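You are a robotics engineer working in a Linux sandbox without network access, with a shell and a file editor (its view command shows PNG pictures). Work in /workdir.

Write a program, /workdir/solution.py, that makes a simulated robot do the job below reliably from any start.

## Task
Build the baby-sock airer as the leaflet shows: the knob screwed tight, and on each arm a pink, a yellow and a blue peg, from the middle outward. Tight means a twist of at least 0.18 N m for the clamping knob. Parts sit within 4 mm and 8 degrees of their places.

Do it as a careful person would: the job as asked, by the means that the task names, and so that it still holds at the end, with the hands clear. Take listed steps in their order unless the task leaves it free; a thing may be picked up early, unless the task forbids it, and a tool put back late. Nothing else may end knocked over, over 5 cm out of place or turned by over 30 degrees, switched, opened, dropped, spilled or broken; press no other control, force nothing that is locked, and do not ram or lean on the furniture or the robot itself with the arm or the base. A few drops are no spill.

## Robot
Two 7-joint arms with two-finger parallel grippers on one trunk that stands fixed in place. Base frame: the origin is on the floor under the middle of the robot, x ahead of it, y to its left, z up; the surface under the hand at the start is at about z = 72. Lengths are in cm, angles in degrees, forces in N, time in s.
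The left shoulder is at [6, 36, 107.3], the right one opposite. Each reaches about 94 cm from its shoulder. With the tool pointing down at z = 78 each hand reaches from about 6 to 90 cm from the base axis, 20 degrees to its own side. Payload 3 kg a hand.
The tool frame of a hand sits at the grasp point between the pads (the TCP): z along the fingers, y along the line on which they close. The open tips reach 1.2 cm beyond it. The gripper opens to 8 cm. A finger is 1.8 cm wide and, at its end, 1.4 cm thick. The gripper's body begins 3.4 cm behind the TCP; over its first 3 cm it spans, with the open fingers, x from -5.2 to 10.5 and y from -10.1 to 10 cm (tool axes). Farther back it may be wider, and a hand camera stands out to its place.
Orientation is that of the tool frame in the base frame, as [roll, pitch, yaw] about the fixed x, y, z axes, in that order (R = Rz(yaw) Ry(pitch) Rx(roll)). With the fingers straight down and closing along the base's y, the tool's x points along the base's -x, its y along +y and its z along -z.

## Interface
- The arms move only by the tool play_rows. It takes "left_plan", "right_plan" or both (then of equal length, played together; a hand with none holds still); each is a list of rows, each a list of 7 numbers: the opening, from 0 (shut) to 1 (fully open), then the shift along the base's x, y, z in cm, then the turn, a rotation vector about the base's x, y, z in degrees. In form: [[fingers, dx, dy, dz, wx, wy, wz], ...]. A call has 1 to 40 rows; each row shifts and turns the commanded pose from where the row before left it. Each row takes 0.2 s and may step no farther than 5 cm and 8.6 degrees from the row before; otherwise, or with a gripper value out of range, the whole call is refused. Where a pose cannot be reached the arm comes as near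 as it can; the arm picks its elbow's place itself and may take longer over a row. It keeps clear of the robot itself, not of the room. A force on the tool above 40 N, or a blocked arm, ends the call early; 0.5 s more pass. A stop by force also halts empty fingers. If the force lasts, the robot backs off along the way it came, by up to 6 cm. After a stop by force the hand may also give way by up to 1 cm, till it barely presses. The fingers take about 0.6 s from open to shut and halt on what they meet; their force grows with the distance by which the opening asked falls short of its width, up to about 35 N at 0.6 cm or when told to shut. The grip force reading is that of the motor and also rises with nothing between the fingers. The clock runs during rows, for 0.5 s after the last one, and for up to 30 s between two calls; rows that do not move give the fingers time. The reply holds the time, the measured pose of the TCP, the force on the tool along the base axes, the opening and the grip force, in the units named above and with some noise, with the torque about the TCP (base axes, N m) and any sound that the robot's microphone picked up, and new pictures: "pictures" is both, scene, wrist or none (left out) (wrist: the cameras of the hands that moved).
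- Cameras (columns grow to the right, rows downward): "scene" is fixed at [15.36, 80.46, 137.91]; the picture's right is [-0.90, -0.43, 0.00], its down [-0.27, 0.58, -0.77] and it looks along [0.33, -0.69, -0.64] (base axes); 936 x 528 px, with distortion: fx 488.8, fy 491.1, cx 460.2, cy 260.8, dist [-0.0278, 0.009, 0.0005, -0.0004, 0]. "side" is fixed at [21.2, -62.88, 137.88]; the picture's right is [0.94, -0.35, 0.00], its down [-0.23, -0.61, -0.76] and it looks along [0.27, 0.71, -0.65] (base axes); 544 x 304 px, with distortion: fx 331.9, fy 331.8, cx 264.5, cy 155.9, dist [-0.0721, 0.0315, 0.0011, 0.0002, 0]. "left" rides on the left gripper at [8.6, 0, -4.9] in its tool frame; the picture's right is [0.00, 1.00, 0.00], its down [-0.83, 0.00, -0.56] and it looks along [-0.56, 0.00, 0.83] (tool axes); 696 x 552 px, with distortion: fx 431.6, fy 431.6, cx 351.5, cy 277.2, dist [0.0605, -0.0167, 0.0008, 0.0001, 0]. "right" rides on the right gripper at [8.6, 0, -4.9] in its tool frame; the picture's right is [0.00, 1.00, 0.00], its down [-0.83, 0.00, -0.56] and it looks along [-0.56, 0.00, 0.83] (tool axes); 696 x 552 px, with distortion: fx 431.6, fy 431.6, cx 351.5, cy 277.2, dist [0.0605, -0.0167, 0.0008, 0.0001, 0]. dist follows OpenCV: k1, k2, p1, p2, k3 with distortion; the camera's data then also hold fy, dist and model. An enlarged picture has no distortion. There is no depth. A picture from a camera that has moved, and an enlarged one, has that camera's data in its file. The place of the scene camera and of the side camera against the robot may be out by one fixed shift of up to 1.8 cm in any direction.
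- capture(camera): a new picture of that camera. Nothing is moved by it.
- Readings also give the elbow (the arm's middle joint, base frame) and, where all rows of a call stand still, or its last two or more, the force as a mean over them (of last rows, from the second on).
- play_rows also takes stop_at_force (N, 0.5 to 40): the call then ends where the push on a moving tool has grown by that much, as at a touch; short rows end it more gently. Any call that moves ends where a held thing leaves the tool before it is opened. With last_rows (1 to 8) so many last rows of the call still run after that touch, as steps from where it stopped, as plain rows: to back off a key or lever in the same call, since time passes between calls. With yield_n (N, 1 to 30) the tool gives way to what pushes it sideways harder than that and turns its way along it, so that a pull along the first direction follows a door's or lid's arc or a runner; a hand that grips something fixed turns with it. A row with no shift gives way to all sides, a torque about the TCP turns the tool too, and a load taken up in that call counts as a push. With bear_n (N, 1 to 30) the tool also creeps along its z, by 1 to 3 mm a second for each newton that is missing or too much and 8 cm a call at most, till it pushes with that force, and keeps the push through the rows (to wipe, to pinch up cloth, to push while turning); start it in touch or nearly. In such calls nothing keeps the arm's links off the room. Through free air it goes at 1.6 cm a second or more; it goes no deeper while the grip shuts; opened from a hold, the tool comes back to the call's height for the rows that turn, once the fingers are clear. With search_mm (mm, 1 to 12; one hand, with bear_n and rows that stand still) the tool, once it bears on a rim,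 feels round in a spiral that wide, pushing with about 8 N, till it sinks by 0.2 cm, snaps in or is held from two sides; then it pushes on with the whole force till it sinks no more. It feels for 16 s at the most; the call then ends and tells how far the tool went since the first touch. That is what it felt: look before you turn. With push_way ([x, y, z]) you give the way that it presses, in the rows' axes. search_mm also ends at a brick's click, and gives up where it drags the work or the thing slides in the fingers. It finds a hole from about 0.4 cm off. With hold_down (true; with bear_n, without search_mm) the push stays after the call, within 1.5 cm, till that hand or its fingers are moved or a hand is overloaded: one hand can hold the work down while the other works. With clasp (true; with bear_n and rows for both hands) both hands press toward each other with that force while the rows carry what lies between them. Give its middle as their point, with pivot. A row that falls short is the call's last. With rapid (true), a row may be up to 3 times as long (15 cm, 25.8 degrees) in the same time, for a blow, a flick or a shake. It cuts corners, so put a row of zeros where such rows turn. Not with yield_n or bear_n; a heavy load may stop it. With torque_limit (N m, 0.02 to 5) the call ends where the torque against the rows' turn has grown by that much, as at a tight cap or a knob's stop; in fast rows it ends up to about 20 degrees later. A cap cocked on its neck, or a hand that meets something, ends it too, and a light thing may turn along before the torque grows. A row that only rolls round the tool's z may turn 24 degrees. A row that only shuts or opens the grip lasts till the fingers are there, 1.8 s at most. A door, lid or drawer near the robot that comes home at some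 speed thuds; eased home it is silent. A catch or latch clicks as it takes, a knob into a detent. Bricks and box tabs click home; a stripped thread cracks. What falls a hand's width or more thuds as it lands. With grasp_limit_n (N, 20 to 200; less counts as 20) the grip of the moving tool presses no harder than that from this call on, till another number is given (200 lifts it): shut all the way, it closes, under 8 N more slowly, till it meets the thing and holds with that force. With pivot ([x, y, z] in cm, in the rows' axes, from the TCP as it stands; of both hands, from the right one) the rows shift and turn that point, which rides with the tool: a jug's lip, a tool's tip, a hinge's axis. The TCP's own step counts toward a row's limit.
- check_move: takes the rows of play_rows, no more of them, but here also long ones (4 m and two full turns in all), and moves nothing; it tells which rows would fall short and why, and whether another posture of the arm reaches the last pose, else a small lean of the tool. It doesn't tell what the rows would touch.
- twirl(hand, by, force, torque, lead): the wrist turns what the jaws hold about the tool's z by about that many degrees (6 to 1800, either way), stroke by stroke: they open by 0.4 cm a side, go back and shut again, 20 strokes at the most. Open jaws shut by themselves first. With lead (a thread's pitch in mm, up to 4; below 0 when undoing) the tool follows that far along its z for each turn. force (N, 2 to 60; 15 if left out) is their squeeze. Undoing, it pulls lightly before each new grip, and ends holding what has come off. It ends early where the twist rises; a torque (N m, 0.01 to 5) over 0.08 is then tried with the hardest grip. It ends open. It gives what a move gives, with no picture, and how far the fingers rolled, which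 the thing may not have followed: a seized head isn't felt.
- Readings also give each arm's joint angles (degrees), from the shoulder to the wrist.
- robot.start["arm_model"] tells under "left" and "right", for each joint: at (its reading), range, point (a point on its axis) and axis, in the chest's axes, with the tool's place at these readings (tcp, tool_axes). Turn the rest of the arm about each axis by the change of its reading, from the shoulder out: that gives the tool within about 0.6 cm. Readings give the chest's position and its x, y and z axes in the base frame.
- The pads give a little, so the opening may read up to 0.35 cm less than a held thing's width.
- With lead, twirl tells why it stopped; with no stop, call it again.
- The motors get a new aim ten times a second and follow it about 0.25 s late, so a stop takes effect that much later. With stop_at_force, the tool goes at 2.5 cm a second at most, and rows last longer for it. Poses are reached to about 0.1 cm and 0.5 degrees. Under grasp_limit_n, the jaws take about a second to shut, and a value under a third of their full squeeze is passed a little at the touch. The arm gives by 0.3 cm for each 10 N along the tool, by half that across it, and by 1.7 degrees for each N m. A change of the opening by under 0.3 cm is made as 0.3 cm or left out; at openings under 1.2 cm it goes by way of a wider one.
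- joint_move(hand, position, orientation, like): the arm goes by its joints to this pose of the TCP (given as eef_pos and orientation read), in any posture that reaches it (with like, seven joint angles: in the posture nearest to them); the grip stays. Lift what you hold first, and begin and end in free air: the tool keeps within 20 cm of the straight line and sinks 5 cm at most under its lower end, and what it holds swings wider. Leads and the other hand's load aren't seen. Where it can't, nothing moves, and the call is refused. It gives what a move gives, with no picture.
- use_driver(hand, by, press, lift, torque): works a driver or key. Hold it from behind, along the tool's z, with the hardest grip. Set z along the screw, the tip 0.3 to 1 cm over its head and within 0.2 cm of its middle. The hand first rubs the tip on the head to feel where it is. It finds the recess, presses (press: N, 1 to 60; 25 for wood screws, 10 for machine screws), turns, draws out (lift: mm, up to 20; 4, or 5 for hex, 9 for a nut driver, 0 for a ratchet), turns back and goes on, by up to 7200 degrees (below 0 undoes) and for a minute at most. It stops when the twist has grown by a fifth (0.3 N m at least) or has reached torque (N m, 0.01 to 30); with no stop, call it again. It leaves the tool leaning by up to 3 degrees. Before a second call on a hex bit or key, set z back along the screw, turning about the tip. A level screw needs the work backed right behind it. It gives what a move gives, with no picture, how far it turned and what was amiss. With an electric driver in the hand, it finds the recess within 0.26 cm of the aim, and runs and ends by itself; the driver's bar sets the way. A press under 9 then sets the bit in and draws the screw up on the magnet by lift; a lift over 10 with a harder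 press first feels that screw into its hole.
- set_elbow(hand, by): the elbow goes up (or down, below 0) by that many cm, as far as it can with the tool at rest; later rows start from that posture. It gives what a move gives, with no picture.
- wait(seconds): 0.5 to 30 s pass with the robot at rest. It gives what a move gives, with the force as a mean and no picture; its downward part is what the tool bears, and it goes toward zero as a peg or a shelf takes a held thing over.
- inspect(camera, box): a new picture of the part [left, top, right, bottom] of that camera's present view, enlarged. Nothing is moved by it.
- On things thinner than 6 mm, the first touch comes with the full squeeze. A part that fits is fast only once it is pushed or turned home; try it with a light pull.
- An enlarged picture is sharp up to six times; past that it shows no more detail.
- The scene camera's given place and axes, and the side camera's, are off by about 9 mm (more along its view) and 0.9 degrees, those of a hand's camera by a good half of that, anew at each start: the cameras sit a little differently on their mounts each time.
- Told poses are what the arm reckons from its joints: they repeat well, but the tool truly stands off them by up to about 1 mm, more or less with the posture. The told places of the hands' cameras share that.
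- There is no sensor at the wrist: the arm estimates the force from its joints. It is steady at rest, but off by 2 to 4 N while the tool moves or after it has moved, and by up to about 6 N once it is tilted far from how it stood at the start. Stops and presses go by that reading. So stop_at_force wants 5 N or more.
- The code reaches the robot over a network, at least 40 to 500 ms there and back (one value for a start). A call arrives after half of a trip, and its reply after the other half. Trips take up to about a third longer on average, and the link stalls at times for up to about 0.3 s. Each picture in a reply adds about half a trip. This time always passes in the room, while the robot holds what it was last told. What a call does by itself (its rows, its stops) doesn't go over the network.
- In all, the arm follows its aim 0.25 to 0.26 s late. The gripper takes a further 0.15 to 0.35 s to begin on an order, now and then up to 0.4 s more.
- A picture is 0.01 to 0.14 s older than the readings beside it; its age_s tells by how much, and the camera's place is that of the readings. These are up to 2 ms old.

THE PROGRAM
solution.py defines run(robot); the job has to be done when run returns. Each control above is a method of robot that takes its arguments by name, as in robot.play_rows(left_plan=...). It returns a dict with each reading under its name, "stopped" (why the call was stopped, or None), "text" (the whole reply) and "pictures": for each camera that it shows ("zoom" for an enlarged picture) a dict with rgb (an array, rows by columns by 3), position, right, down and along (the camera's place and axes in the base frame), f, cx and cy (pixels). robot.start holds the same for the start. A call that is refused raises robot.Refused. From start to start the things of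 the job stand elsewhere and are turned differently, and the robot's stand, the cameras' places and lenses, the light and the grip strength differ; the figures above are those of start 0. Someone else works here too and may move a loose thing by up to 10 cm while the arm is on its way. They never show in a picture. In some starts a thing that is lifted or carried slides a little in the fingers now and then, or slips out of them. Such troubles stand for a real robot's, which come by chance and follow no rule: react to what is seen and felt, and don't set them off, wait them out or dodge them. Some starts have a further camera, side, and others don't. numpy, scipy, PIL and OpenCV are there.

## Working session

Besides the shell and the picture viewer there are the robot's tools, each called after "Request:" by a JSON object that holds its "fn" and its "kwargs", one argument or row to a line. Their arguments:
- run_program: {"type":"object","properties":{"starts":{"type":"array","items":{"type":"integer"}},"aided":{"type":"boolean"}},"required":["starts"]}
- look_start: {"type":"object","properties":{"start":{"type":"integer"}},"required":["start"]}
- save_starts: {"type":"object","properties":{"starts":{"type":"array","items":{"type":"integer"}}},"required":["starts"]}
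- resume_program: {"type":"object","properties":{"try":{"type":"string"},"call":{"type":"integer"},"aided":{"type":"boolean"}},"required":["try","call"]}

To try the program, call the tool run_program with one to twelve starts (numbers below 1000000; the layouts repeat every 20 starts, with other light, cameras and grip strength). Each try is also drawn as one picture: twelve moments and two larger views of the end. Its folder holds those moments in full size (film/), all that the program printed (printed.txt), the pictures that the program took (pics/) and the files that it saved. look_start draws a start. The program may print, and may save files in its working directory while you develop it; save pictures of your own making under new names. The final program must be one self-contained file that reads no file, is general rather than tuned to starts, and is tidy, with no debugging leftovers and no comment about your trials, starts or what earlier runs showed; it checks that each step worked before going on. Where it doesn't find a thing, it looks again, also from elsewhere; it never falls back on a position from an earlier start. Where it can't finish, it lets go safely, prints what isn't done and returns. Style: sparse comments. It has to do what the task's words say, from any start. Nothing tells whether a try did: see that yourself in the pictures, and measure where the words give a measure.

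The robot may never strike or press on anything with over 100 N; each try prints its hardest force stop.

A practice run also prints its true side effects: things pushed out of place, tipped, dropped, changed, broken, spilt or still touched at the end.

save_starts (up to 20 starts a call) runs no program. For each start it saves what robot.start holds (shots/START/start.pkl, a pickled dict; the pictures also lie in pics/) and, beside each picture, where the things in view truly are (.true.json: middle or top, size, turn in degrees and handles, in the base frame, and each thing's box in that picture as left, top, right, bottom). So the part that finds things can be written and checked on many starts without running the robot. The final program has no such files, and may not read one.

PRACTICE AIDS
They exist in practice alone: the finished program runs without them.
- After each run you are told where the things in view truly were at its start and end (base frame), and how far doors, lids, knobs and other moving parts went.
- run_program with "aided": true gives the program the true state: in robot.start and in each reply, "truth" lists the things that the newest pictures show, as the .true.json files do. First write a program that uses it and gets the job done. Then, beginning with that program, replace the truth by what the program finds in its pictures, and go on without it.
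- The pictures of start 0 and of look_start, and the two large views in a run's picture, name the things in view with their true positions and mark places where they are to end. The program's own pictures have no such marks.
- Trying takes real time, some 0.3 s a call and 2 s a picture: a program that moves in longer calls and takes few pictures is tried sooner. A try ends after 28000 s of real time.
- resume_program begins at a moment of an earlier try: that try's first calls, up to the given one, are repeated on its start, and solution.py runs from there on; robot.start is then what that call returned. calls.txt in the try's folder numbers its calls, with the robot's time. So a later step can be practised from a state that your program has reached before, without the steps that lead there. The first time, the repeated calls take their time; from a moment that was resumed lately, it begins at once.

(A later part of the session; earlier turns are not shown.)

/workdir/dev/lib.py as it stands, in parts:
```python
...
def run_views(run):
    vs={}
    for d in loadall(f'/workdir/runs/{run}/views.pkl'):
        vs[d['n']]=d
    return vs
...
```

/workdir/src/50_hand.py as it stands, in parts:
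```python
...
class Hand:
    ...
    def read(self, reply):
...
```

```bash
cd /workdir && cat src/20_shapes.py src/50_hand.py
```

```text
# ------------------------------------------------------------ part models

class Block:
    """An upright box with rounded (or cut) corners, and holes through it."""

    def __init__(self, size, z, at=(0, 0), corner=0.0, cut=False, fillet=0.0,
                 bevel=(0.0, 0.0), holes=(), edges="tbs"):
        self.half = np.broadcast_to(size, 2) / 2.0
        self.z, self.at = z, np.array(at, float)
        self.corner, self.cut, self.fillet, self.bevel = corner, cut, fillet, bevel
        self.holes, self.drawn = holes, edges
        self.low = np.r_[self.at - self.half, z[0]]
        self.high = np.r_[self.at + self.half, z[1]]

    def flat_distance(self, p):
        x = np.abs(p[..., 0] - self.at[0]) - self.half[0]
        y = np.abs(p[..., 1] - self.at[1]) - self.half[1]
        if self.cut:
            return np.maximum(np.maximum(x, y), (x + y + self.corner) * 0.707)
        x, y = x + self.corner, y + self.corner
        outer = np.hypot(np.maximum(x, 0), np.maximum(y, 0))
        return outer + np.minimum(np.maximum(x, y), 0) - self.corner

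    def distance(self, p):
        flat = self.flat_distance(p)
        d = flat
        for beyond, bevel in zip((self.z[0] - p[..., 2], p[..., 2] - self.z[1]), self.bevel):
            d = np.maximum(d, np.maximum(beyond, (flat + beyond + bevel + self.fillet) * 0.707))
        for hole in self.holes:
            d = np.maximum(d, -hole.flat_distance(p))
        return d

    def outline(self, inset, spacing):
        radius = 0.0 if self.cut else max(self.corner - inset, 0.0)
        trim = self.corner if self.cut else radius
        half = np.r_[self.half - inset, 0]
        for n, t in ((EX, EY), (EY, -EX), (-EX, -EY), (-EY, EX)):
            reach = abs(half @ t) - trim
            for s in spread(-reach, reach, spacing):
                yield half * n + s * t, n
            for s in spread(0, radius * np.pi / 2, spacing):
                m = n * np.cos(s / radius) + t * np.sin(s / radius)
                yield (half - radius) * (n + t) + radius * m, m

    def edges(self, spacing, side=1):
        """Edge samples: point, the two faces' normals, rounding radius."""
        base, r = np.r_[self.at, 0], self.fillet
        for name, z, up, bevel in zip("bt", self.z, (-EZ, EZ), self.bevel):
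            if name not in self.drawn:
                continue
            for p, n in self.outline(r, spacing):
                face = unit(n + up) if bevel else up
                yield [*(base + p + z * EZ - (r + bevel) * up), *(side * n), *face, r]
            if bevel:
                for p, n in self.outline(bevel, spacing):
                    yield [*(base + p + z * EZ), *unit(n + up), *up, 0]
        if "s" in self.drawn:
            half, c = np.r_[self.half, 0], self.corner
            heights = spread(self.z[0] + r + self.bevel[0], self.z[1] - r - self.bevel[1], spacing)
            for z, n, t in itertools.product(heights, (EX, -EX), (EY, -EY)):
                p = base + half * (n + t) + z * EZ
                if self.cut:
                    yield [*(p - c * t), *n, *unit(n + t), 0]
                    yield [*(p - c * n), *t, *unit(n + t), 0]
                else:
                    yield [*(p - c * (n + t)), *n, *t, c]
        for hole in self.holes:
            yield from hole.edges(spacing, -1)


def spread(a, b, spacing):
    count = int((b - a) / spacing + 0.37)
    return a + (np.arange(count) + 0.5) * (b - a) / max(count, 1)


def disc(diameter, z, **options):
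    return Block(diameter, z, corner=diameter / 2, **options)


class Shape:
    def __init__(self, blocks, spacing, lines=()):
        self.blocks = blocks
        self.set_edges([row for block in blocks for row in block.edges(spacing)] + list(lines))
        self.set_bounds([corner for block in blocks for corner in (block.low, block.high)])
        grid = np.array(list(itertools.product(*np.linspace(self.low, self.high, 15).T)))
        self.inner = grid[self.distance(grid) < -0.11]
        self.probes = self.inner[np.arange(len(self.inner)) * 0.618034 % 1 < 40 / (len(self.inner) + 1)]

    def set_edges(self, rows):
        rows = np.reshape(rows, (-1, 10))
        self.points, self.face_a, self.face_b = rows[:, :3], rows[:, 3:6], rows[:, 6:9]
        self.radius = rows[:, 9]
        self.along = unit(np.cross(self.face_a, self.face_b))

    def set_bounds(self, points):
        self.low, self.high = np.min(points, axis=0), np.max(points, axis=0)
        self.middle = (self.low + self.high) / 2
        self.corners = np.array(list(itertools.product(*zip(self.low, self.high))))

    def distance(self, points):
        return np.min([b.distance(points) for b in self.blocks], axis=0)

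    def hides(self, points, eye):
        rays = unit(eye - points) + 1e-9
        hidden = np.zeros(len(points), bool)
        steps = np.linspace(0.03, 0.97, 14)
        for block in self.blocks:
            a, b = (block.low - points) / rays, (block.high - points) / rays
            near = np.maximum(np.minimum(a, b).max(1), 0.02)
            far = np.minimum(np.maximum(a, b).min(1), norm(eye - points, axis=1))
            hit = np.flatnonzero((far > near) & ~hidden)
            if len(hit):
                t = near[hit, None] + (far - near)[hit, None] * steps
                probes = points[hit, None] + t[..., None] * rays[hit, None]
                hidden[hit] = (block.distance(probes) < -0.012).any(1)
        return hidden

    def contour(self, eye):
        """Where each edge sample appears from the eye, and whether it faces it."""
        sight = eye - self.points
        a, b = (sight * self.face_a).sum(1), (sight * self.face_b).sum(1)
        rim = (a > self.radius) != (b > self.radius)
        crease = (a > self.radius) & (b > self.radius) & (self.radius < 0.08)
        middle = unit(self.face_a + self.face_b)
        across = unit(np.cross(self.along, sight))
        across *= np.sign((across * middle).sum(1))[:, None]
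        out = np.where(rim[:, None], across, middle)
        return self.points + self.radius[:, None] * out, rim | crease


class Group(Shape):
    """Shapes, each at its pose, that are looked for as one."""

    def __init__(self, members):
        self.members = members
        self.set_edges(np.vstack([np.c_[apply(pose, s.points), s.face_a @ pose[:3, :3].T,
                                        s.face_b @ pose[:3, :3].T, s.radius] for s, pose in members]))
        self.set_bounds(self.points)

    def hides(self, points, eye):
        return hidden_by(self.members, points, eye)


def hidden_by(screens, points, eye):
    hidden = np.zeros(len(points), bool)
    for shape, pose in screens:
        back = inv(pose)
        hidden[~hidden] = shape.hides(apply(back, points[~hidden]), apply(back, eye))
    return hidden


def tray(size, at=(0, 0), edges=""):
    hollow = Block(np.subtract(size, 0.6), (0, TRAY_RIM), at, corner=0.5, edges=edges)
    return [Block(size, (0, TRAY_FLOOR - 0.1), at, edges=""),
            Block(size, (0, TRAY_RIM), at, corner=0.8, edges=edges, holes=[hollow])]


def stroke(a, b, face_a, face_b, spacing):
    a, b = np.array(a, float), np.array(b, float)
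    return [[*(a + s * unit(b - a)), *face_a, *face_b, 0] for s in spread(0, norm(b - a), spacing)]


def peg_shape():
    outer = [(0.78, -1.12), (0.57, -2.85), (0.71, -3.6), (0.71, -4.65), (0.36, -5.8), (0.05, -5.8)]
    sides = list(zip(outer, outer[1:])) + [((0.14, -2.85), (0.44, -1.12))]
    lines = []
    for ((y0, z0), (y1, z1)), x, s in itertools.product(sides, (0.6, -0.6), (1, -1)):
        out = unit(np.array([0, s * (z0 - z1), y1 - y0]))
        lines += stroke((x, s * y0, z0), (x, s * y1, z1), np.sign(x) * EX, out, 0.12)
    for s in (1, -1):
        lines += stroke((-0.6, s * 0.36, -5.8), (0.6, s * 0.36, -5.8), (0, s * 0.96, -0.29), -EZ, 0.12)
    return Shape([disc(2.2, (0, 1.3), edges="s", fillet=0.2),
                  disc(2.2, (0.7, 1.3), edges="t", fillet=0.25),
                  disc(2.2, (0, 0.5), edges="b"),
                  Block((1.3, 1.7), (-1.12, 0), edges="bs"),
                  Block((1.2, 1.3), (-2.2, -1.12), edges=""),
                  Block((1.2, 1.1), (-5.1, -2.2), edges=""),
                  Block((1.2, 1.4), (-4.65, -3.6), edges=""),
                  Block((1.2, 0.7), (-5.8, -5.1), edges="")], 0.15, lines)


TRAY_FLOOR, TRAY_RIM, RAIL_TOP, RACK_TOP = 0.5, 1.05, 2.9, 6.7
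FOOT_TOP, SOCKET_FLOOR, SOCKET_TOP = 1.6, 1.6, 4.6
COLLAR_TOP, SPIGOT_TOP, STUD_TOP = 12.07, 15.15, 16.7
HUB_TOP, MORTISE, ARM_TOP = 2.2, 2.0, 0.98
PEG_TIP, PEG_NECK = 5.8, 1.12
THREAD, PITCH, TIGHT = 0.75, 1.25, 0.26  # cm, mm a turn, N m
SLOTS = {"pink": 3.65, "yellow": 7.05, "blue": 10.45}

FOOT = Shape([disc(14.4, (0, 1.33), fillet=0.2, edges="t"),
              Block(3.2, (FOOT_TOP, SOCKET_TOP), corner=0.3, fillet=0.03,
                    holes=[Block(1.88, (FOOT_TOP, SOCKET_TOP), edges="t")])], 0.2)
DISH = Shape([disc(15.03, (0.33, 1.77), edges="ts", holes=[disc(14.41, (0.33, 1.77), edges="t")]),
              disc(5.4, (0.33, 0.97), edges="t", holes=[disc(4.79, (0, 0.97), edges="tb")]),
              disc(14.4, (0, 0.33), edges="", holes=[disc(4.79, (0, 0.33), edges="")])], 0.35)
MAST = Shape([Block(1.8, (0, 11.57), corner=0.1, cut=True, bevel=(0.15, 0), edges="bs"),
              Block(2.6, (11.57, COLLAR_TOP), corner=0.28, cut=True),
              Block(1.4, (COLLAR_TOP, SPIGOT_TOP), corner=0.08, cut=True, bevel=(0, 0.17), edges="ts"),
              disc(0.8, (SPIGOT_TOP, STUD_TOP), bevel=(0, 0.1), edges="ts")], 0.25)
HUB = Shape([Block(5.9, (0, HUB_TOP), corner=0.5, fillet=0.03,
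                   holes=[Block(1.48, (0, HUB_TOP), edges="tb")]
                   + [Block(1.26, (0, HUB_TOP), at=MORTISE * a[:2], edges="tb") for a in (EX, EY, -EX, -EY)])], 0.2)
KNOB = Shape([disc(4.2, (0, 0.34), fillet=0.05),
              disc(2.94, (0.34, 2.18), bevel=(0, 0.2), edges="ts", holes=[disc(0.87, (0, 2.18), edges="t")])], 0.17)
ARM = Shape([Block(1.12, (-2, 0), bevel=(0.15, 0), edges="bs"),
             Block((2.7, 1.8), (0, ARM_TOP), at=(0.5, 0), corner=0.05, fillet=0.05),
             Block((10.2, 2.8), (0, ARM_TOP), at=(6.95, 0), corner=0.45, fillet=0.03,
                   holes=[Block((1.38, 1.78), (0, ARM_TOP), at=(x, 0), edges="tb") for x in SLOTS.values()])], 0.2)
PEG = peg_shape()
PEG_FACE = np.array(list(itertools.product((-0.4, 0, 0.4), (-0.4, 0, 0.4), (1.3,))))

HOLDER = (-8.8, -8.57)
TRAY = Shape(tray((28.9, 25.7), edges="t")
             + [Block(3.3, (0, 2.4), HOLDER, corner=0.2, edges="t", holes=[Block(2, (0, 2.4), HOLDER, edges="")])], 0.4)
RACK = Shape([Block((9.0, 24.6), (RACK_TOP - 0.8, RACK_TOP), edges="t")]
             + [Block((9.0, 0.6), (0, RACK_TOP - 0.8), at=(0, y), edges="") for y in (-12, 12)]
             + [Block((0.6, 23), (0, RAIL_TOP - 0.03), at=(x, 0), edges="") for x in (10.9, 20.5)]
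             + tray((27.3, 25.4), (8.75, 0)), 0.4)
RACK_SLOTS = list(itertools.product((-2.8, 2.8), range(-10, 11, 4)))
FULL_RACK = Shape(RACK.blocks[:1] + [disc(2.2, (RACK_TOP, RACK_TOP + 1.3), at=slot, fillet=0.05, edges="t")
                                     for slot in RACK_SLOTS], 0.4)
FINGER = Shape([Block((2.0, 1.65), (-0.7, 1.15), at=(0, 0.72), edges=""),
                Block((2.4, 2.0), (-4.0, -0.6), at=(0, 1.8), edges="")], 1)


def finger_marks():
    """The crisp lines of the finger that stands on the tool's +y side."""
    lines = [((0.905, 0.95, 0.8), (0.915, 0.95, -0.5), EX, EY),
             ((0.91, 1.435, 0.7), (0.91, 1.445, -0.5), EX, EY),
             ((0.75, 0.81, -0.616), (-0.72, 0.81, -0.616), -EZ, EY),
             ((-0.83, 0.72, -0.59), (-0.83, 0.08, -0.577), -EZ, -EX),
             ((0.83, 0.1, 0.997), (0.843, 1.33, 1.015), EX, EZ)]
    return [Shape([Block(0.1, (0, 0.1), edges="")], 1,
                  [row for line in lines for row in stroke(*(np.array(line) * [1, side, 1]), 0.07)])
            for side in (1, -1)]


FINGER_MARKS = finger_marks()


# ------------------------------------------------------------------- hands

DOWN = np.diag([-1.0, 1.0, -1.0, 1.0])
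CAMERA = shift(8.6, 0.0, -4.875) @ turn(y=-34.22) @ turn(z=90)
ROW_SHIFT, ROW_TURN = 4.8, 8.3


class Setback(Exception):
    """A step did not work and has to be tried again."""


class Impasse(Exception):
    """The job cannot go on."""


def shell(x, y, z, spacing):
    axes = [np.linspace(a, b, int((b - a) / spacing) + 2) for a, b in (x, y, z)]
    points = np.array(list(itertools.product(*axes)))
    return points[((points == points.min(0)) | (points == points.max(0))).any(1)]


FINGER_POINTS = np.vstack([shell((-0.9, 0.9), (0, 1.45), (-0.6, 1.2), 0.5),
                           shell((-1.0, 1.0), (1.2, 2.1), (-1.5, -1.2), 0.8),
                           shell((-1.1, 1.1), (1.3, 2.65), (-3.4, -1.8), 0.8)])
BODY_BOXES = [((-2.1, 2.1), (-10.1, 10.1), (-7, -3.4)), ((-3.1, 3.1), (-10.5, 10.5), (-10.5, -7)),
              ((-5.2, -2.5), (-2.2, 2.2), (-8.8, -4.45)), ((3.0, 7.0), (-0.6, 0.6), (-10.3, -6.5)),
              ((6.8, 10.5), (-1.6, 1.6), (-8, -3.6)), ((-4.4, 4.4), (-9.8, 9.8), (-15, -10.8)),
              ((-5, 5), (-5, 5), (-28, -16))]
BODY_POINTS = np.vstack([shell(*box, 1.4 if box[2][1] > -10 else 2.4) for box in BODY_BOXES])
WRIST_POINTS = unit(shell((-1, 1), (-1, 1), (-1, 1), 0.4)) * (7.5, 7.5, 5.5)


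def rows_between(start, goal, yaw=0.0, pace=ROW_SHIFT):
    """Poses, a row apart, that also turn by yaw about the vertical on the way."""
    unturned = nudge(goal, np.r_[0, 0, 0, 0, 0, -yaw])
    step = gap(start, unturned)
    count = int(max(norm(step[:3]) / pace, norm(step[3:] + yaw * EZ) / ROW_TURN) * 1.01) + 1
    return [nudge(nudge(start, step * s), np.r_[0, 0, 0, 0, 0, yaw * s])
            for s in np.arange(1, count + 1) / count]


class Hand:
    def __init__(self, robot, name):
        self.robot, self.name = robot, name
        self.side = 1 if name == "left" else -1
        self.arm = Kinematics(robot.start["arm_model"][name], shift(*robot.start["chest position"]))
        self.mount, self.wood = np.eye(4), None
        self.other = self.holds = None
        self.read(robot.start)
        self.aim, self.opening = self.pose, min(self.width, 8.0)

    def read(self, reply):
        def reading(key):
            return np.array(reply[f"{self.name}_{key}"], float)

        self.pose = shift(*reading("eef_pos"))
        self.pose[:3, :3] = Rotation.from_euler("xyz", reading("orientation"), degrees=True).as_matrix()
        self.joints, self.force = reading("joint angles"), reading("ft_force")
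        self.torque, self.width = reading("torque"), float(reading("gripper_width"))

    def call(self, control, **arguments):
        try:
            reply = getattr(self.robot, control)(**arguments)
        except self.robot.Refused as refusal:
            self.aim, self.other.aim = self.pose, self.other.pose
            raise Setback(f"the robot refused a move ({refusal})") from refusal
        for hand in (self, self.other):
            hand.read(reply)
            lag = gap(hand.pose, hand.aim)
            if norm(lag[:3]) > 0.3 or norm(lag[3:]) > 1.2 or (reply["stopped"] and hand is self):
                hand.aim = hand.pose
        dev_call(self, control, arguments, reply)  #DEV
        return reply

    def plan(self, poses):
        rows = []
        for pose in poses:
            rows.append([self.opening / 8, *map(float, gap(self.aim, pose))])
            self.aim = pose
        return {f"{self.name}_plan": rows}

    def follow(self, poses, **options):
        """Play the poses as rows; returns why that was stopped, or None."""
        for first in range(0, len(poses), 40):
            if first and norm(gap(self.aim, poses[first - 1])) > 2:
                return "out of reach"
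            stopped = self.call("play_rows", **self.plan(poses[first:first + 40]), **options)["stopped"]
            if stopped:
                return stopped
        return None

    def route(self, goal, start=None):
        """A straight way to the goal that turns the way the wrist can."""
        start = self.aim if start is None else start
        joints = self.arm.inverse(goal)[0][0]
        poses = self.arm.forward(np.linspace(self.joints, joints, 9))[0]
        poses[0], poses[-1] = start, goal
        yaw = sum(gap(a, b)[5] for a, b in zip(poses, poses[1:]))
        yaw = yaw if abs(yaw) > 90 else 0.0
        way = rows_between(start, goal, yaw)
        least = min(33, self.radius(start), self.radius(goal))
        if min(map(self.radius, way)) < least - 0.5:
            way = [self.at_radius(p, max(least, self.radius(p))) for p in rows_between(start, goal, yaw, 2.8)]
        return way

    def radius(self, pose):
        return norm(pose[:2, 3] - self.arm.shoulder[:2])

    def at_radius(self, pose, radius):
        return shift(*(pose[:2, 3] - self.arm.shoulder[:2]) * (radius / self.radius(pose) - 1)) @ pose

    def eased(self, height):
        """A pose above this one that is well within the arm's reach."""
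        pose = self.at_radius(self.aim, np.clip(self.radius(self.aim), 36, 68))
        return shift(z=max(0, height - pose[2, 3])) @ pose

    def twisted(self):
        return abs(self.joints[2]) > 45

    def untwist(self):
        """Take up the plain elbow-up posture again, with the tool where it is."""
        (like,), (cost,) = self.arm.inverse(self.aim)
        if np.isfinite(cost) and np.abs(like - self.joints).max() > 30:
            angles = Rotation.from_matrix(self.aim[:3, :3]).as_euler("xyz", degrees=True)
            with contextlib.suppress(Setback):
                self.call("joint_move", hand=self.name, position=self.aim[:3, 3].tolist(),
                          orientation=angles.tolist(), like=like.tolist())

    def crossing(self, pose):
        """The cost of working this far over on the other hand's side."""
        return max(0.0, -pose[1, 3] * self.side - 12) / 8

    def grip(self, opening):
        self.opening = float(np.clip(opening, 0, 8))
        self.follow([self.aim])

    def rise(self, height):
        self.follow([shift(z=z) @ self.aim for z in (0.6, 2, height - 0.5, height)])

    def load(self, seconds):
        """The downward pull on the tool after this long at rest."""
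        self.call("wait", seconds=seconds)
        return -self.force[2]

    def jiggle(self):
        """Rub the held part round in a small spiral, bearing lightly on it."""
        spiral = zip(np.linspace(0.1, 0.5, 24), np.arange(24) * 0.8)
        low = shift(z=-0.17) @ self.aim
        self.follow([shift(r * np.cos(a), r * np.sin(a)) @ low for r, a in spiral] + [low])

    def fingers(self, pose=None):
        pose = self.pose if pose is None else pose
        return [(FINGER, pose @ turn(z=a) @ shift(y=self.width / 2)) for a in (0, 180)]

    def body(self, pose):
        """Points on the hand and on the wrist's joint, which stands out toward the elbow."""
        towards = unit(apply(inv(pose), self.arm.shoulder + 25 * EZ) * (1, 1, 0))
        return apply(pose, np.vstack([BODY_POINTS, WRIST_POINTS + 8.8 * towards - 20.7 * EZ]))

    def look(self, points=None):
        """A picture from this hand, enlarged to frame the points."""
        lens = self.robot.start["pictures"][self.name]
        size = np.array(lens["rgb"].shape[1::-1])
        share = 1.0
        if points is not None:
            local = apply(inv(self.pose @ CAMERA @ self.mount), points)
            uv = local[:, :2] / np.maximum(local[:, 2:], 1) * lens["f"] + (lens["cx"], lens["cy"])
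            low, high = np.clip(uv.min(0) - 30, 0, size), np.clip(uv.max(0) + 30, 0, size)
            share = max(0.3, *((high - low) / size))
        if share < 0.85:
            corner = np.clip((low + high - size * share) / 2, 0, size * (1 - share))
            box = [int(v) for v in (*corner, *(corner + size * share))]
            picture = self.robot.inspect(camera=self.name, box=box)["pictures"]["zoom"]
        else:
            picture = self.robot.capture(camera=self.name)["pictures"][self.name]
        view = View(picture, self.mount)
        self.pose = view.told @ inv(CAMERA)
        view.hand, view.width, view.fingers = self, self.width, self.fingers()
        dev_look(self, view, picture)  #DEV
        return view

    def viewpoint(self, target, distance, yaw=0.0, lean=30.0):
        """The tool pose from which the camera faces the target."""
        camera = turn(z=yaw) @ turn(y=lean) @ DOWN @ CAMERA
        camera[:3, 3] = target - distance * unit(camera[:3, 2] - 0.1 * camera[:3, 1])
        return camera @ inv(CAMERA)
```

```bash
cd /workdir && cat src/60_parts.py src/70_world.py
```

```text
# ------------------------------------------------------------------- parts

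class Kind:
    """What is known of a sort of part.

    sites: where the fingers can take it, as (point, width, how far beyond the
    TCP the point lies, [(bearing of the closing line, cost)]).
    height: how high it stands over the table when it is laid out.
    falls: how else it may come to lie.
    """

    def __init__(self, name, shape, colour, period, height, sites=(), falls=()):
        self.name, self.shape, self.colour = name, shape, colour
        self.period, self.height, self.sites, self.falls = period, height, sites, falls
        self.match = 0.55 if colour == "metal" else 0.66

    def yaws(self, period):
        size = (self.shape.high - self.shape.low)[:3 if period == 360 else 2].max()
        return np.arange(0, period, min(12, 80 / size)) if period else [0.0]

    def resting(self):
        """The poses in which it can lie on the plane z = 0, round the origin."""
        for rest in (np.eye(4), *self.falls):
            pose = rest @ shift(*-self.shape.middle)
            pose = shift(z=-apply(pose, self.shape.points)[:, 2].min()) @ pose
            for yaw in self.yaws(self.period if abs(rest[2, 2]) > 0.99 else 360):
                yield turn(z=yaw) @ pose

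    def grasps(self, leans):
        for point, width, depth, bearings in self.sites:
            for (bearing, cost), flip, lean in itertools.product(bearings, (0, 180), leans):
                pose = shift(*point) @ turn(z=bearing + flip) @ turn(y=lean) @ DOWN @ shift(z=-depth)
                yield pose, width, cost + 1.5 * (self.shape is ARM and flip > 0)


class Part:
    """A thing on the table; its pose is kept relative to what carries it."""

    def __init__(self, kind, pose):
        self.kind, self.shape, self.name = kind, kind.shape, kind.name
        self.carrier, self.local = None, pose
        self.seated = self.lost = False
        self.home, self.site, self.width, self.tried = pose, np.zeros(3), 0.0, []

    @property
    def pose(self):
        return self.carrier.pose @ self.local if self.carrier else self.local

    @pose.setter
    def pose(self, pose):
        self.local = inv(self.carrier.pose) @ pose if self.carrier else pose

    @property
    def middle(self):
        return apply(self.pose, self.shape.middle)

    @property
    def hangs(self):
        return self.shape is PEG and tilt_of(self.pose) < 10

    def attach(self, carrier):
        pose = self.pose
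        self.carrier = carrier
        self.pose = pose

    def lose(self):
        self.attach(None)
        self.seated, self.lost = False, True


ANY_WAY = [(b, 0) for b in range(0, 180, 30)]
SQUARE = [(0, 0), (90, 0)]
PEG_WAYS = [(0, 0), (30, 1), (-30, 1), (50, 2), (-50, 2), (70, 3), (-70, 3), (90, 3)]
ARM_SITES = [((x, 0, 0.55), 2.8 if x > 1.85 else 1.8, 0.5, [(0, cost)])
             for x, cost in ((5.35, 0), (3.2, 3), (0.4, 5), (8.0, 5), (10.8, 9))]
KINDS = {kind.name: kind for kind in [
    Kind("foot", FOOT, "green", 90, 0),
    Kind("dish", DISH, "white", 0, TRAY_FLOOR, [((0, 0, 0.75), 5.4, 0.97, ANY_WAY)]),
    Kind("mast", MAST, "metal", 90, TRAY_FLOOR, [((0, 0, 13.75), 1.4, 0.3, SQUARE)], [turn(y=88)]),
    Kind("hub", HUB, "green", 90, TRAY_FLOOR, [((0, 0, 1.5), 5.9, 0.55, SQUARE)], [turn(y=90)]),
    Kind("arm", ARM, "white", 360, RAIL_TOP, ARM_SITES, [turn(x=90), turn(x=-90), turn(x=180)]),
    Kind("knob", KNOB, "green", 0, TRAY_FLOOR, [((0, 0, 1.35), 3.0, 0.55, ANY_WAY)], [turn(y=111), turn(y=180)]),
    *[Kind(f"{colour} peg", PEG, colour, 0, RACK_TOP, [((0, 0, 0.72), 2.2, 0.8, PEG_WAYS)],
           [turn(y=85), turn(x=85), turn(x=180)]) for colour in SLOTS],
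]}
NEEDED = {name: 4 if kind.shape in (ARM, PEG) else 1 for name, kind in KINDS.items()}


# ------------------------------------------------------------- the table top

# The share of its edge samples that a part has to show to be recognised.
ENOUGH = {FOOT: 0.4, DISH: 0.4, HUB: 0.25, KNOB: 0.35, ARM: 0.2, PEG: 0.07, MAST: 0.15}


class Table:
    """Where everything is, and what the pictures say about it."""

    def __init__(self):
        self.height = 72.0
        self.parts = []
        self.rack = self.tray = None

    def named(self, name):
        return [part for part in self.parts if part.name == name]

    def standing(self, pose, over=0.0):
        """The pose set level, this high over the table."""
        return shift(*pose[:2, 3], self.height + over) @ turn(z=yaw_of(pose))

    def solids(self, without=()):
        stands = [(shape, pose) for shape, pose in ((RACK, self.rack), (TRAY, self.tray)) if pose is not None]
        return [(p.shape, p.pose) for p in self.parts if p not in without and not p.lost] + stands

    def screens(self, view, shape, pose, without=()):
        """What may stand between the camera and this shape."""
        middle, eye = apply(pose, shape.middle), view.pose[:3, 3]
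        reach = norm(shape.high - shape.low) / 2
        sight = np.linspace(middle, eye, 20)
        near = []
        for other, where in self.solids(without):
            local = apply(inv(where), sight)
            if norm(local - np.clip(local, other.low, other.high), axis=1).min() < reach + 1:
                near.append((other, where))
        return near

    def clearance(self, points, without=()):
        least = points[:, 2].min() - self.height
        for shape, pose in self.solids(without):
            local = apply(inv(pose), points)
            local = local[((local > shape.low - 3) & (local < shape.high + 3)).all(1)]
            if len(local):
                least = min(least, shape.distance(local).min())
        return least

    def straddles_rim(self, part):
        """Whether the part sits level across the tray's rim, and so may be wedged on it."""
        if self.tray is None or tilt_of(part.pose) > 5:
            return False
        points = apply(inv(self.tray) @ part.pose, part.shape.inner)
        outside = TRAY.blocks[0].flat_distance(points[points[:, 2] < TRAY_RIM + 0.2]) > 0
        return 0 < outside.sum() < len(outside)

    def refit(self, views, part, sigma, offsets, variants=(), pivot=None):
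        """Fit the part where it should be, and where a sweep of it and its variants puts it."""
        shape, screens = part.shape, self.screens(views[-1], part.shape, part.pose, [part])
        result = fit(views, shape, part.pose, sigma, 0.3, screens, pivot)
        if result.share < 0.9:
            for pose in [result.pose] + sweep(views, shape, [part.pose, *variants], offsets, screens):
                other = fit(views, shape, pose, sigma, 0.3, screens, pivot)
                if other.share > result.share + 0.03:
                    result = other
        for view in views: dev_fit(view, part.name, part.shape, part.pose, result, screens)  #DEV
        return result

    def refit_peg(self, view, peg):
        """A peg in its slot either hangs by its head or stands on its neck."""
        screens, fits = self.screens(view, PEG, peg.pose, [peg]), []
        for height in (0, PEG_NECK):
            leaning = [peg.pose @ turn(*lean) @ shift(z=height) for lean in square(5, 5)]
            for pose in [peg.pose @ shift(z=height)] + sweep([view], PEG, leaning, square(0.1, 0.1), screens, 1):
                fits.append(fit([view], PEG, pose, (0.08, 0.08, 0.05, 3, 3, 1), 0.3, screens, -height * EZ))
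        best = max(fits, key=lambda f: f.share)
        dev_fit(view, peg.name, PEG, peg.pose, best, screens)  #DEV
        return best

    def refit_airer(self, view):
        """Place the foot and all that it carries, which may have been pushed or turned."""
        foot = self.named("foot")[0]
        airer = Group([(p.shape, inv(foot.pose) @ p.pose) for p in self.parts if p.seated or p is foot])
        poses = sweep([view], airer, [foot.pose @ turn(z=yaw) for yaw in np.arange(-45, 45, 1.5)], square(11, 0.3))
        poses += [nudge(foot.pose, np.r_[gap(foot.pose, pose)[:3], 0, 0, yaw])
                  for pose in poses[:1] for yaw in range(-40, 41, 10)]
        fits = [fit([view], airer, pose, (0.4, 0.4, 0.03, 0.05, 0.05, 3), 0.5) for pose in poses]
        best = max(fits, key=lambda f: f.share, default=None)
        if best: log("NOTE airer", round(best.share, 2), gap(foot.pose, best.pose))  #DEV
        if best and best.share > 0.55:
            foot.pose = self.standing(best.pose)
            return True
        return False

    def anchors(self, view, kind, height):
        """Groups of table points near which a part of this kind may lie."""
        size = np.sort(kind.shape.high - kind.shape.low)
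        scale = view.f / (view.pose[2, 3] - height)
        mask = np.uint8(colour_mask(view, kind.colour))
        for part in self.parts:
            if part.kind.colour == kind.colour and not part.lost and not (part.shape is FOOT and part.seated):
                outline = cv2.convexHull(np.int32(view.project(apply(part.pose, part.shape.points)).clip(-9e3, 9e3)))
                for thickness in (-1, int(0.8 * scale) + 1):
                    cv2.drawContours(mask, [outline], 0, 0, thickness)
        mask = cv2.morphologyEx(mask, cv2.MORPH_OPEN, np.ones((3, 3), np.uint8))
        for outline in cv2.findContours(mask, cv2.RETR_EXTERNAL, cv2.CHAIN_APPROX_SIMPLE)[0]:
            if cv2.contourArea(outline) < 0.05 * size[0] * size[1] * scale ** 2:
                continue
            flat = np.float32([view.at_height(uv, height)[:2] for uv in cv2.convexHull(outline)[:, 0]])
            centre, sides, _ = cv2.minAreaRect(flat)
            if max(sides) < 0.28 * size[2]:
                continue
            points = [centre]
            if max(sides) > size[2] + 4:
                grid = itertools.product(*(np.arange(max(a, -90), min(b, 90) + 2, 4.0)
                                           for a, b in zip(flat.min(0), flat.max(0))))
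                points = [p for p in grid if cv2.pointPolygonTest(flat, tuple(map(float, p)), True) > -1]
            points = [p for p in points if 22 < p[0] < 76 and abs(p[1]) < 80]
            if 0 < len(points) < 40:
                yield points

    def detect(self, view, kind):
        """Upright parts of this kind in the view that are not yet known."""
        shape, z, found = kind.shape, self.height + kind.height, []
        for points in self.anchors(view, kind, z + shape.middle[2]):
            poses = [shift(*p, z) @ turn(z=yaw) @ shift(*-shape.middle[:2])
                     for p in points for yaw in kind.yaws(kind.period)]
            for pose in sweep([view], shape, poses, square(2.3), colour=kind.colour):
                screens = self.screens(view, shape, pose)
                result = fit([view], shape, pose, (0.5, 0.5, 0.03, 0.7, 0.7, 5), 0.5, screens)
                if result.share > 0.6 and result.count > ENOUGH[shape] * len(shape.points):
                    if colour_share([view], kind.colour, apply(result.pose, shape.inner), screens) > 0.6:
                        found.append(result)
                        dev_fit(view, "detect " + kind.name, shape, pose, result, screens)  #DEV
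        return found

    def suspects(self, view, part, niches):
        """Poses in which a view from above may show a lost part, the likeliest first."""
        shape, colour, z = part.shape, part.kind.colour, self.height + 0.3
        screens = self.solids([part])
        guesses = sweep([view], shape, niches, square(0.6, 0.2), screens, colour=colour)
        points = sorted((np.r_[p, z] for group in self.anchors(view, part.kind, z + 1) for p in group),
                        key=lambda point: norm(point - part.middle))[:10]
        if shape in (MAST, ARM):
            points = [*points[:4], *(view.at_height(view.centre, z) + square(9, 9))]
        rest = view.without(screens)
        for i, point in enumerate(points):
            if all(norm(point - other) > 2 for other in points[:i]):
                poses = [shift(*point) @ pose for pose in part.kind.resting()]
                lifts = np.outer((0, 2, 7) if shape is PEG else (0, 2), unit(view.pose[:3, 3] - point))
                offsets = (square(4.5, 0.3) + lifts[:, None]).reshape(-1, 3)
                guesses += sweep([rest], shape, poses, offsets, keep=4, colour=colour)
        guesses = [g for g in guesses if not self.explained(view, apply(g, shape.probes), part)]

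        def merit(guess):
            result = fit([view], shape, guess, (0.3, 0.3, 0.5, 6, 6, 6), 0.3, screens)
            unexplained = match(rest, shape, result.pose, np.zeros((1, 3)), screens, colour)[0]
            return result.share * min(1, result.count / (ENOUGH[shape] * len(shape.points))) + unexplained

        guesses = distinct(shape, [(merit(guess), guess) for guess in guesses], 0.75, 20)
        for g in guesses[:5]: log("  suspect", round(merit(g), 2), apply(g, shape.middle), round(tilt_of(g)), round(yaw_of(g)))  #DEV
        return guesses

    def identify(self, views, part, guesses):
        """The pose of a lost part, from guesses that match the first of several views."""
        shape, colour = part.shape, part.kind.colour
        screens = self.solids([part])
        leans = [np.zeros(3)] + [apply(turn(z=a), EX * tilt) for a in range(0, 360, 90) for tilt in (9, 18, 30)]
        ranked = []
        for guess in guesses:
            middle = apply(guess, shape.middle)
            length = guess[:3, (shape.high - shape.low).argmax()]
            heading = turn(z=np.degrees(np.arctan2(length[1], length[0])))
            poses = [nudge(guess, np.r_[0, 0, 0, apply(heading, lean)], middle) for lean in leans]
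            ray = unit(views[0].pose[:3, 3] - middle)
            offsets = np.vstack([square(0.5) + ray * t for t in np.arange(self.height + 0.4 - middle[2], 8, 0.35)])
            ranked += sweep(views, shape, poses, offsets, keep=1, colour=colour)
        fits = [fit(views, shape, pose, (0.4, 0.4, 0.4, 6, 6, 6), 0.5, screens)
                for pose in sweep(views, shape, ranked, square(0), screens, 4, colour)]
        for f in fits: [dev_fit(v, "identify " + part.name, shape, f.pose, f, screens) for v in views[:3 if f.share == max(g.share for g in fits) else 0]]; log("  cand", round(f.share, 2), f.count, apply(f.pose, shape.middle), round(tilt_of(f.pose)), round(colour_share(views, colour, apply(f.pose, shape.inner), screens), 2))  #DEV
        fits = [f for f in fits if f.share > 0.58 and f.count > 2 * ENOUGH[shape] * len(shape.points)
                and (shape is MAST or colour_share(views, colour, apply(f.pose, shape.inner), screens) > 0.5)
                and not self.taken(apply(f.pose, shape.inner))]
        return max(fits, key=lambda f: (f.share - 0.5) * np.sqrt(f.count)).pose if fits else None

    def explained(self, view, points, part):
        """Whether the view shows another part of the same kind at these points."""
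        for other in self.named(part.name):
            if not other.lost:
                outline = cv2.convexHull(np.float32(view.project(apply(other.pose, other.shape.points))))
                if np.mean([cv2.pointPolygonTest(outline, tuple(uv), False) > 0 for uv in view.project(points)]) > 0.7:
                    return True
        return False

    def taken(self, points):
        """Whether the points lie in a known part."""
        return any((shape.distance(apply(inv(pose), points)) < 0).mean() > 0.1 for shape, pose in self.solids())

    def add(self, name, pose):
        if name in self.missing() and not self.taken(apply(pose, KINDS[name].shape.inner)):
            self.parts.append(Part(KINDS[name], pose))

    def take_stock(self, views, least):
        for name in ("foot", "dish", "hub", "knob", "arm"):
            if name in self.missing():
                found = [result for view in views for result in self.detect(view, KINDS[name])]
                for result in sorted(found, key=lambda result: -result.share):
                    if result.share > least:
                        self.add(name, result.pose)

    def missing(self):
        return [name for name, count in NEEDED.items() if len(self.named(name)) < count]

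    def find_tray(self, views):
        """The mast mirrors the room, so it is found by way of the tray that holds it."""
        middle = views[-1].at_height(views[-1].centre, self.height)
        poses = sweep(views[:1], TRAY, [shift(*middle) @ turn(z=yaw) for yaw in np.arange(-90, 90, 1.5)], square(15, 0.3))
        fits = [fit(views, TRAY, pose, (0.5, 0.5, 0.05, 0.1, 0.1, 2), 0.5, self.solids()) for pose in poses]
        best = max(fits, key=lambda f: f.share, default=None)
        if not best or best.share < 0.5:
            return
        ranked = []
        for pose in turned(self.standing(best.pose), 2):
            upright = pose @ shift(*HOLDER, TRAY_FLOOR)
            result = fit(views, MAST, upright, (0.1, 0.1, 0.1, 0.5, 0.5, 1), 0.3, [(TRAY, pose)])
            log("  detect tray", round(best.share, 2), "mast", round(result.share, 2), upright[:3, 3])  #DEV
            ranked.append((result.share, pose, result.pose))
        share, self.tray, mast = max(ranked, key=lambda entry: entry[0])
        if share > 0.45:
            self.add("mast", mast)

    def find_rack(self, views):
        """Fit the rack round the coloured heads, and read which peg hangs in each slot."""
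        view, top = views[0], self.height + RACK_TOP
        mask = np.uint8(np.any([colour_mask(view, colour) for colour in ("pink", "blue")], axis=0))
        _, _, sizes, spots = cv2.connectedComponentsWithStats(cv2.erode(mask, np.ones((5, 5), np.uint8)))
        spots = np.array([view.at_height(uv, top + 1) for uv in spots[1:]]).reshape(-1, 3)
        near = norm(spots[:, None] - spots, axis=2) < 16
        if not len(spots):
            return
        spots = spots[near[near.sum(1).argmax()]]
        middle = (spots.min(0) + spots.max(0)) / 2
        poses = [shift(*middle[:2], self.height) @ turn(z=yaw) for yaw in np.arange(-90, 90, 1.5)]
        fits = [fit([view], FULL_RACK, pose, (0.5, 0.5, 0.1, 0.2, 0.2, 3), 0.3)
                for pose in sweep(views, FULL_RACK, sweep([view], FULL_RACK, poses, square(6)), square(4.5))]
        for f in fits: dev_fit(view, "rack", FULL_RACK, f.pose, f, [])  #DEV
        best = max(fits, key=lambda f: f.share, default=None)
        if best and best.share > 0.6:
            rack = self.standing(best.pose)
            for slot in RACK_SLOTS:
                pose = rack @ shift(*slot, RACK_TOP) @ turn(z=90)
                votes = {colour: colour_share(views, colour, apply(pose, PEG_FACE)) for colour in SLOTS}
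                colour = max(votes, key=votes.get)
                log("  detect slot", slot, colour, votes[colour])  #DEV
                if votes[colour] > 0.2:
                    self.add(f"{colour} peg", pose)
            beside = sum(apply(inv(rack), arm.middle)[0] for arm in self.named("arm"))
            self.rack = rack @ turn(z=180 * (beside < 0))
```

```bash
cd /workdir && cat dev/replay.py; ls dev; python3 - <<'E'
exec(open('/workdir/dev/lib.py').read())
vs=run_views('027_start20')
for n in list(vs)[:12]: print(n, vs[n]['hand'], {k:v for k,v in vs[n]['pic'].items()})
E
```

```text
exec(open('/workdir/dev/lib.py').read())
verbose='-v' in sys.argv
for r in [a for a in sys.argv[1:] if a!='-v']:
    st=int(r.split('start')[1])
    class R: start=pickle.load(open(f'/workdir/shots/{st%20}/start.pkl','rb'))
    b=Builder(R); cnt={'left':0,'right':0}; t0=time.time()
    def look(self,points=None):
        if r.startswith('005'):
            d=pickle.load(open(f'runs/{r}/s{cnt[self.name]}{self.name[0]}.pkl','rb')); self.read(d['state']); view=View(d['pic'],self.mount)
        else:
            n=[n for n,d in run_views(r).items() if d['hand']==self.name][cnt[self.name]]; view=get_view(r,n,self.mount); self.width=view.width
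        cnt[self.name]+=1; self.pose=view.told@inv(CAMERA)
        view.hand, view.width, view.fingers = self, self.width, self.fingers(); return view
    Hand.look=look; b.move_both=lambda g:0; b.complete_stock=lambda:print('missing',b.table.missing()) if b.table.missing() else 0
    log=lambda *a: print(*a) if verbose or 'tray' in str(a[:3]) else 0
    try: b.survey()
    except Setback as e: print(e)
    out=[]
    for s,p in truth(st):
        c=[q for q in b.table.parts if q.shape is s]
        if not c: out.append(shape_name(s)+' none'); continue
        q=min(c,key=lambda q:norm(q.middle-apply(p,s.middle))); e=norm(q.middle-apply(p,s.middle))
        dy=wrap(yaw_of(q.pose)-yaw_of(p),q.kind.period or 180) if s is not DISH else 0
        if e>0.35 or abs(dy)>1.5: out.append(f'{shape_name(s)} {e:.2f} {dy:.1f}')
    print('==',r,round(time.time()-t0,1),'s',round(b.table.height,2),out)
arms.py
ba.py
base.py
dry.py
dryall.sh
ed.py
fing.py
fing2.py
fits.py
last.py
lib.py
lines.npy
make.sh
mont.py
mounts.pkl
replay.py
rough.py
sf.py
sum.py
x_lean.py
x_pry.py
x_tw.py
x_two.py
x_wait.py
2 left {'position': array([ 48.38,  29.96, 124.7 ]), 'right': array([0.003, 1.   , 0.003]), 'down': array([ 0.996, -0.004,  0.093]), 'along': array([ 0.093,  0.003, -0.996]), 'f': 431.6, 'cx': 351.5, 'cy': 277.2, 'fy': 431.6, 'dist': array([ 0.06 , -0.017,  0.001,  0.   ,  0.   ]), 'model': 'radial', 'age_s': 0.027}
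3 right {'position': array([ 48.31, -20.07, 124.98]), 'right': array([ 0.004,  1.   , -0.   ]), 'down': array([ 0.996, -0.004,  0.095]), 'along': array([ 0.095, -0.001, -0.996]), 'f': 431.6, 'cx': 351.5, 'cy': 277.2, 'fy': 431.6, 'dist': array([ 0.06 , -0.017,  0.001,  0.   ,  0.   ]), 'model': 'radial', 'age_s': 0.039}
5 left {'position': array([ 34.45,  34.93, 112.01]), 'right': array([-0.906,  0.423, -0.001]), 'down': array([0.385, 0.826, 0.411]), 'along': array([ 0.174,  0.373, -0.911]), 'f': 431.6, 'cx': 351.5, 'cy': 277.2, 'fy': 431.6, 'dist': array([ 0.06 , -0.017,  0.001,  0.   ,  0.   ]), 'model': 'radial', 'age_s': 0.041}
6 right {'position': array([ 44.61, -30.09, 106.7 ]), 'right': array([-0.905,  0.425,  0.003]), 'down': array([0.389, 0.826, 0.409]), 'along': array([ 0.171,  0.371, -0.913]), 'f': 431.6, 'cx': 351.5, 'cy': 277.2, 'fy': 431.6, 'dist': array([ 0.06 , -0.017,  0.001,  0.   ,  0.   ]), 'model': 'radial', 'age_s': 0.053}
8 left {'position': array([ 31.65,  56.4 , 112.09]), 'right': array([ 0.763,  0.646, -0.001]), 'down': array([ 0.589, -0.696,  0.411]), 'along': array([ 0.265, -0.315, -0.911]), 'f': 431.6, 'cx': 351.5, 'cy': 277.2, 'fy': 431.6, 'dist': array([ 0.06 , -0.017,  0.001,  0.   ,  0.   ]), 'model': 'radial', 'age_s': 0.023}
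9 right {'position': array([ 42.24, -12.08, 106.64]), 'right': array([0.766, 0.643, 0.001]), 'down': array([ 0.586, -0.699,  0.411]), 'along': array([ 0.265, -0.314, -0.912]), 'f': 431.6, 'cx': 351.5, 'cy': 277.2, 'fy': 431.6, 'dist': array([ 0.06 , -0.017,  0.001,  0.   ,  0.   ]), 'model': 'radial', 'age_s': 0.028}
12 left {'position': array([39.02, 48.2 , 85.6 ]), 'right': array([0.502, 0.865, 0.002]), 'down': array([ 0.715, -0.416,  0.561]), 'along': array([ 0.486, -0.28 , -0.828]), 'f': 431.6, 'cx': 351.5, 'cy': 277.2, 'fy': 431.6, 'dist': array([ 0.06 , -0.017,  0.001,  0.   ,  0.   ]), 'model': 'radial', 'age_s': 0.036}
17 left {'position': array([43.48, 13.17, 95.07]), 'right': array([0.763, 0.646, 0.001]), 'down': array([ 0.533, -0.631,  0.563]), 'along': array([ 0.364, -0.429, -0.827]), 'f': 431.6, 'cx': 351.5, 'cy': 277.2, 'fy': 431.6, 'dist': array([ 0.06 , -0.017,  0.001,  0.   ,  0.   ]), 'model': 'radial', 'age_s': 0.025}
24 left {'position': array([43.61, 13.07, 94.47]), 'right': array([ 0.767,  0.641, -0.002]), 'down': array([ 0.532, -0.635,  0.56 ]), 'along': array([ 0.358, -0.431, -0.828]), 'f': 431.6, 'cx': 351.5, 'cy': 277.2, 'fy': 431.6, 'dist': array([ 0.06 , -0.017,  0.001,  0.   ,  0.   ]), 'model': 'radial', 'age_s': 0.052}
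26 left {'position': array([47.07, 15.92, 91.45]), 'right': array([ 0.767,  0.641, -0.002]), 'down': array([ 0.532, -0.635,  0.56 ]), 'along': array([ 0.358, -0.431, -0.828]), 'f': 431.6, 'cx': 351.5, 'cy': 277.2, 'fy': 431.6, 'dist': array([ 0.06 , -0.017,  0.001,  0.   ,  0.   ]), 'model': 'radial', 'age_s': 0.052}
33 left {'position': array([43.6 , 12.93, 94.55]), 'right': array([0.774, 0.633, 0.003]), 'down': array([ 0.525, -0.645,  0.555]), 'along': array([ 0.353, -0.428, -0.832]), 'f': 431.6, 'cx': 351.5, 'cy': 277.2, 'fy': 431.6, 'dist': array([ 0.06 , -0.017,  0.001,  0.   ,  0.   ]), 'model': 'radial', 'age_s': 0.046}
35 left {'position': array([47.09, 15.85, 91.53]), 'right': array([0.774, 0.633, 0.003]), 'down': array([ 0.525, -0.645,  0.556]), 'along': array([ 0.354, -0.428, -0.831]), 'f': 431.6, 'cx': 351.5, 'cy': 277.2, 'fy': 431.6, 'dist': array([ 0.06 , -0.017,  0.001,  0.   ,  0.   ]), 'model': 'radial', 'age_s': 0.049}
```

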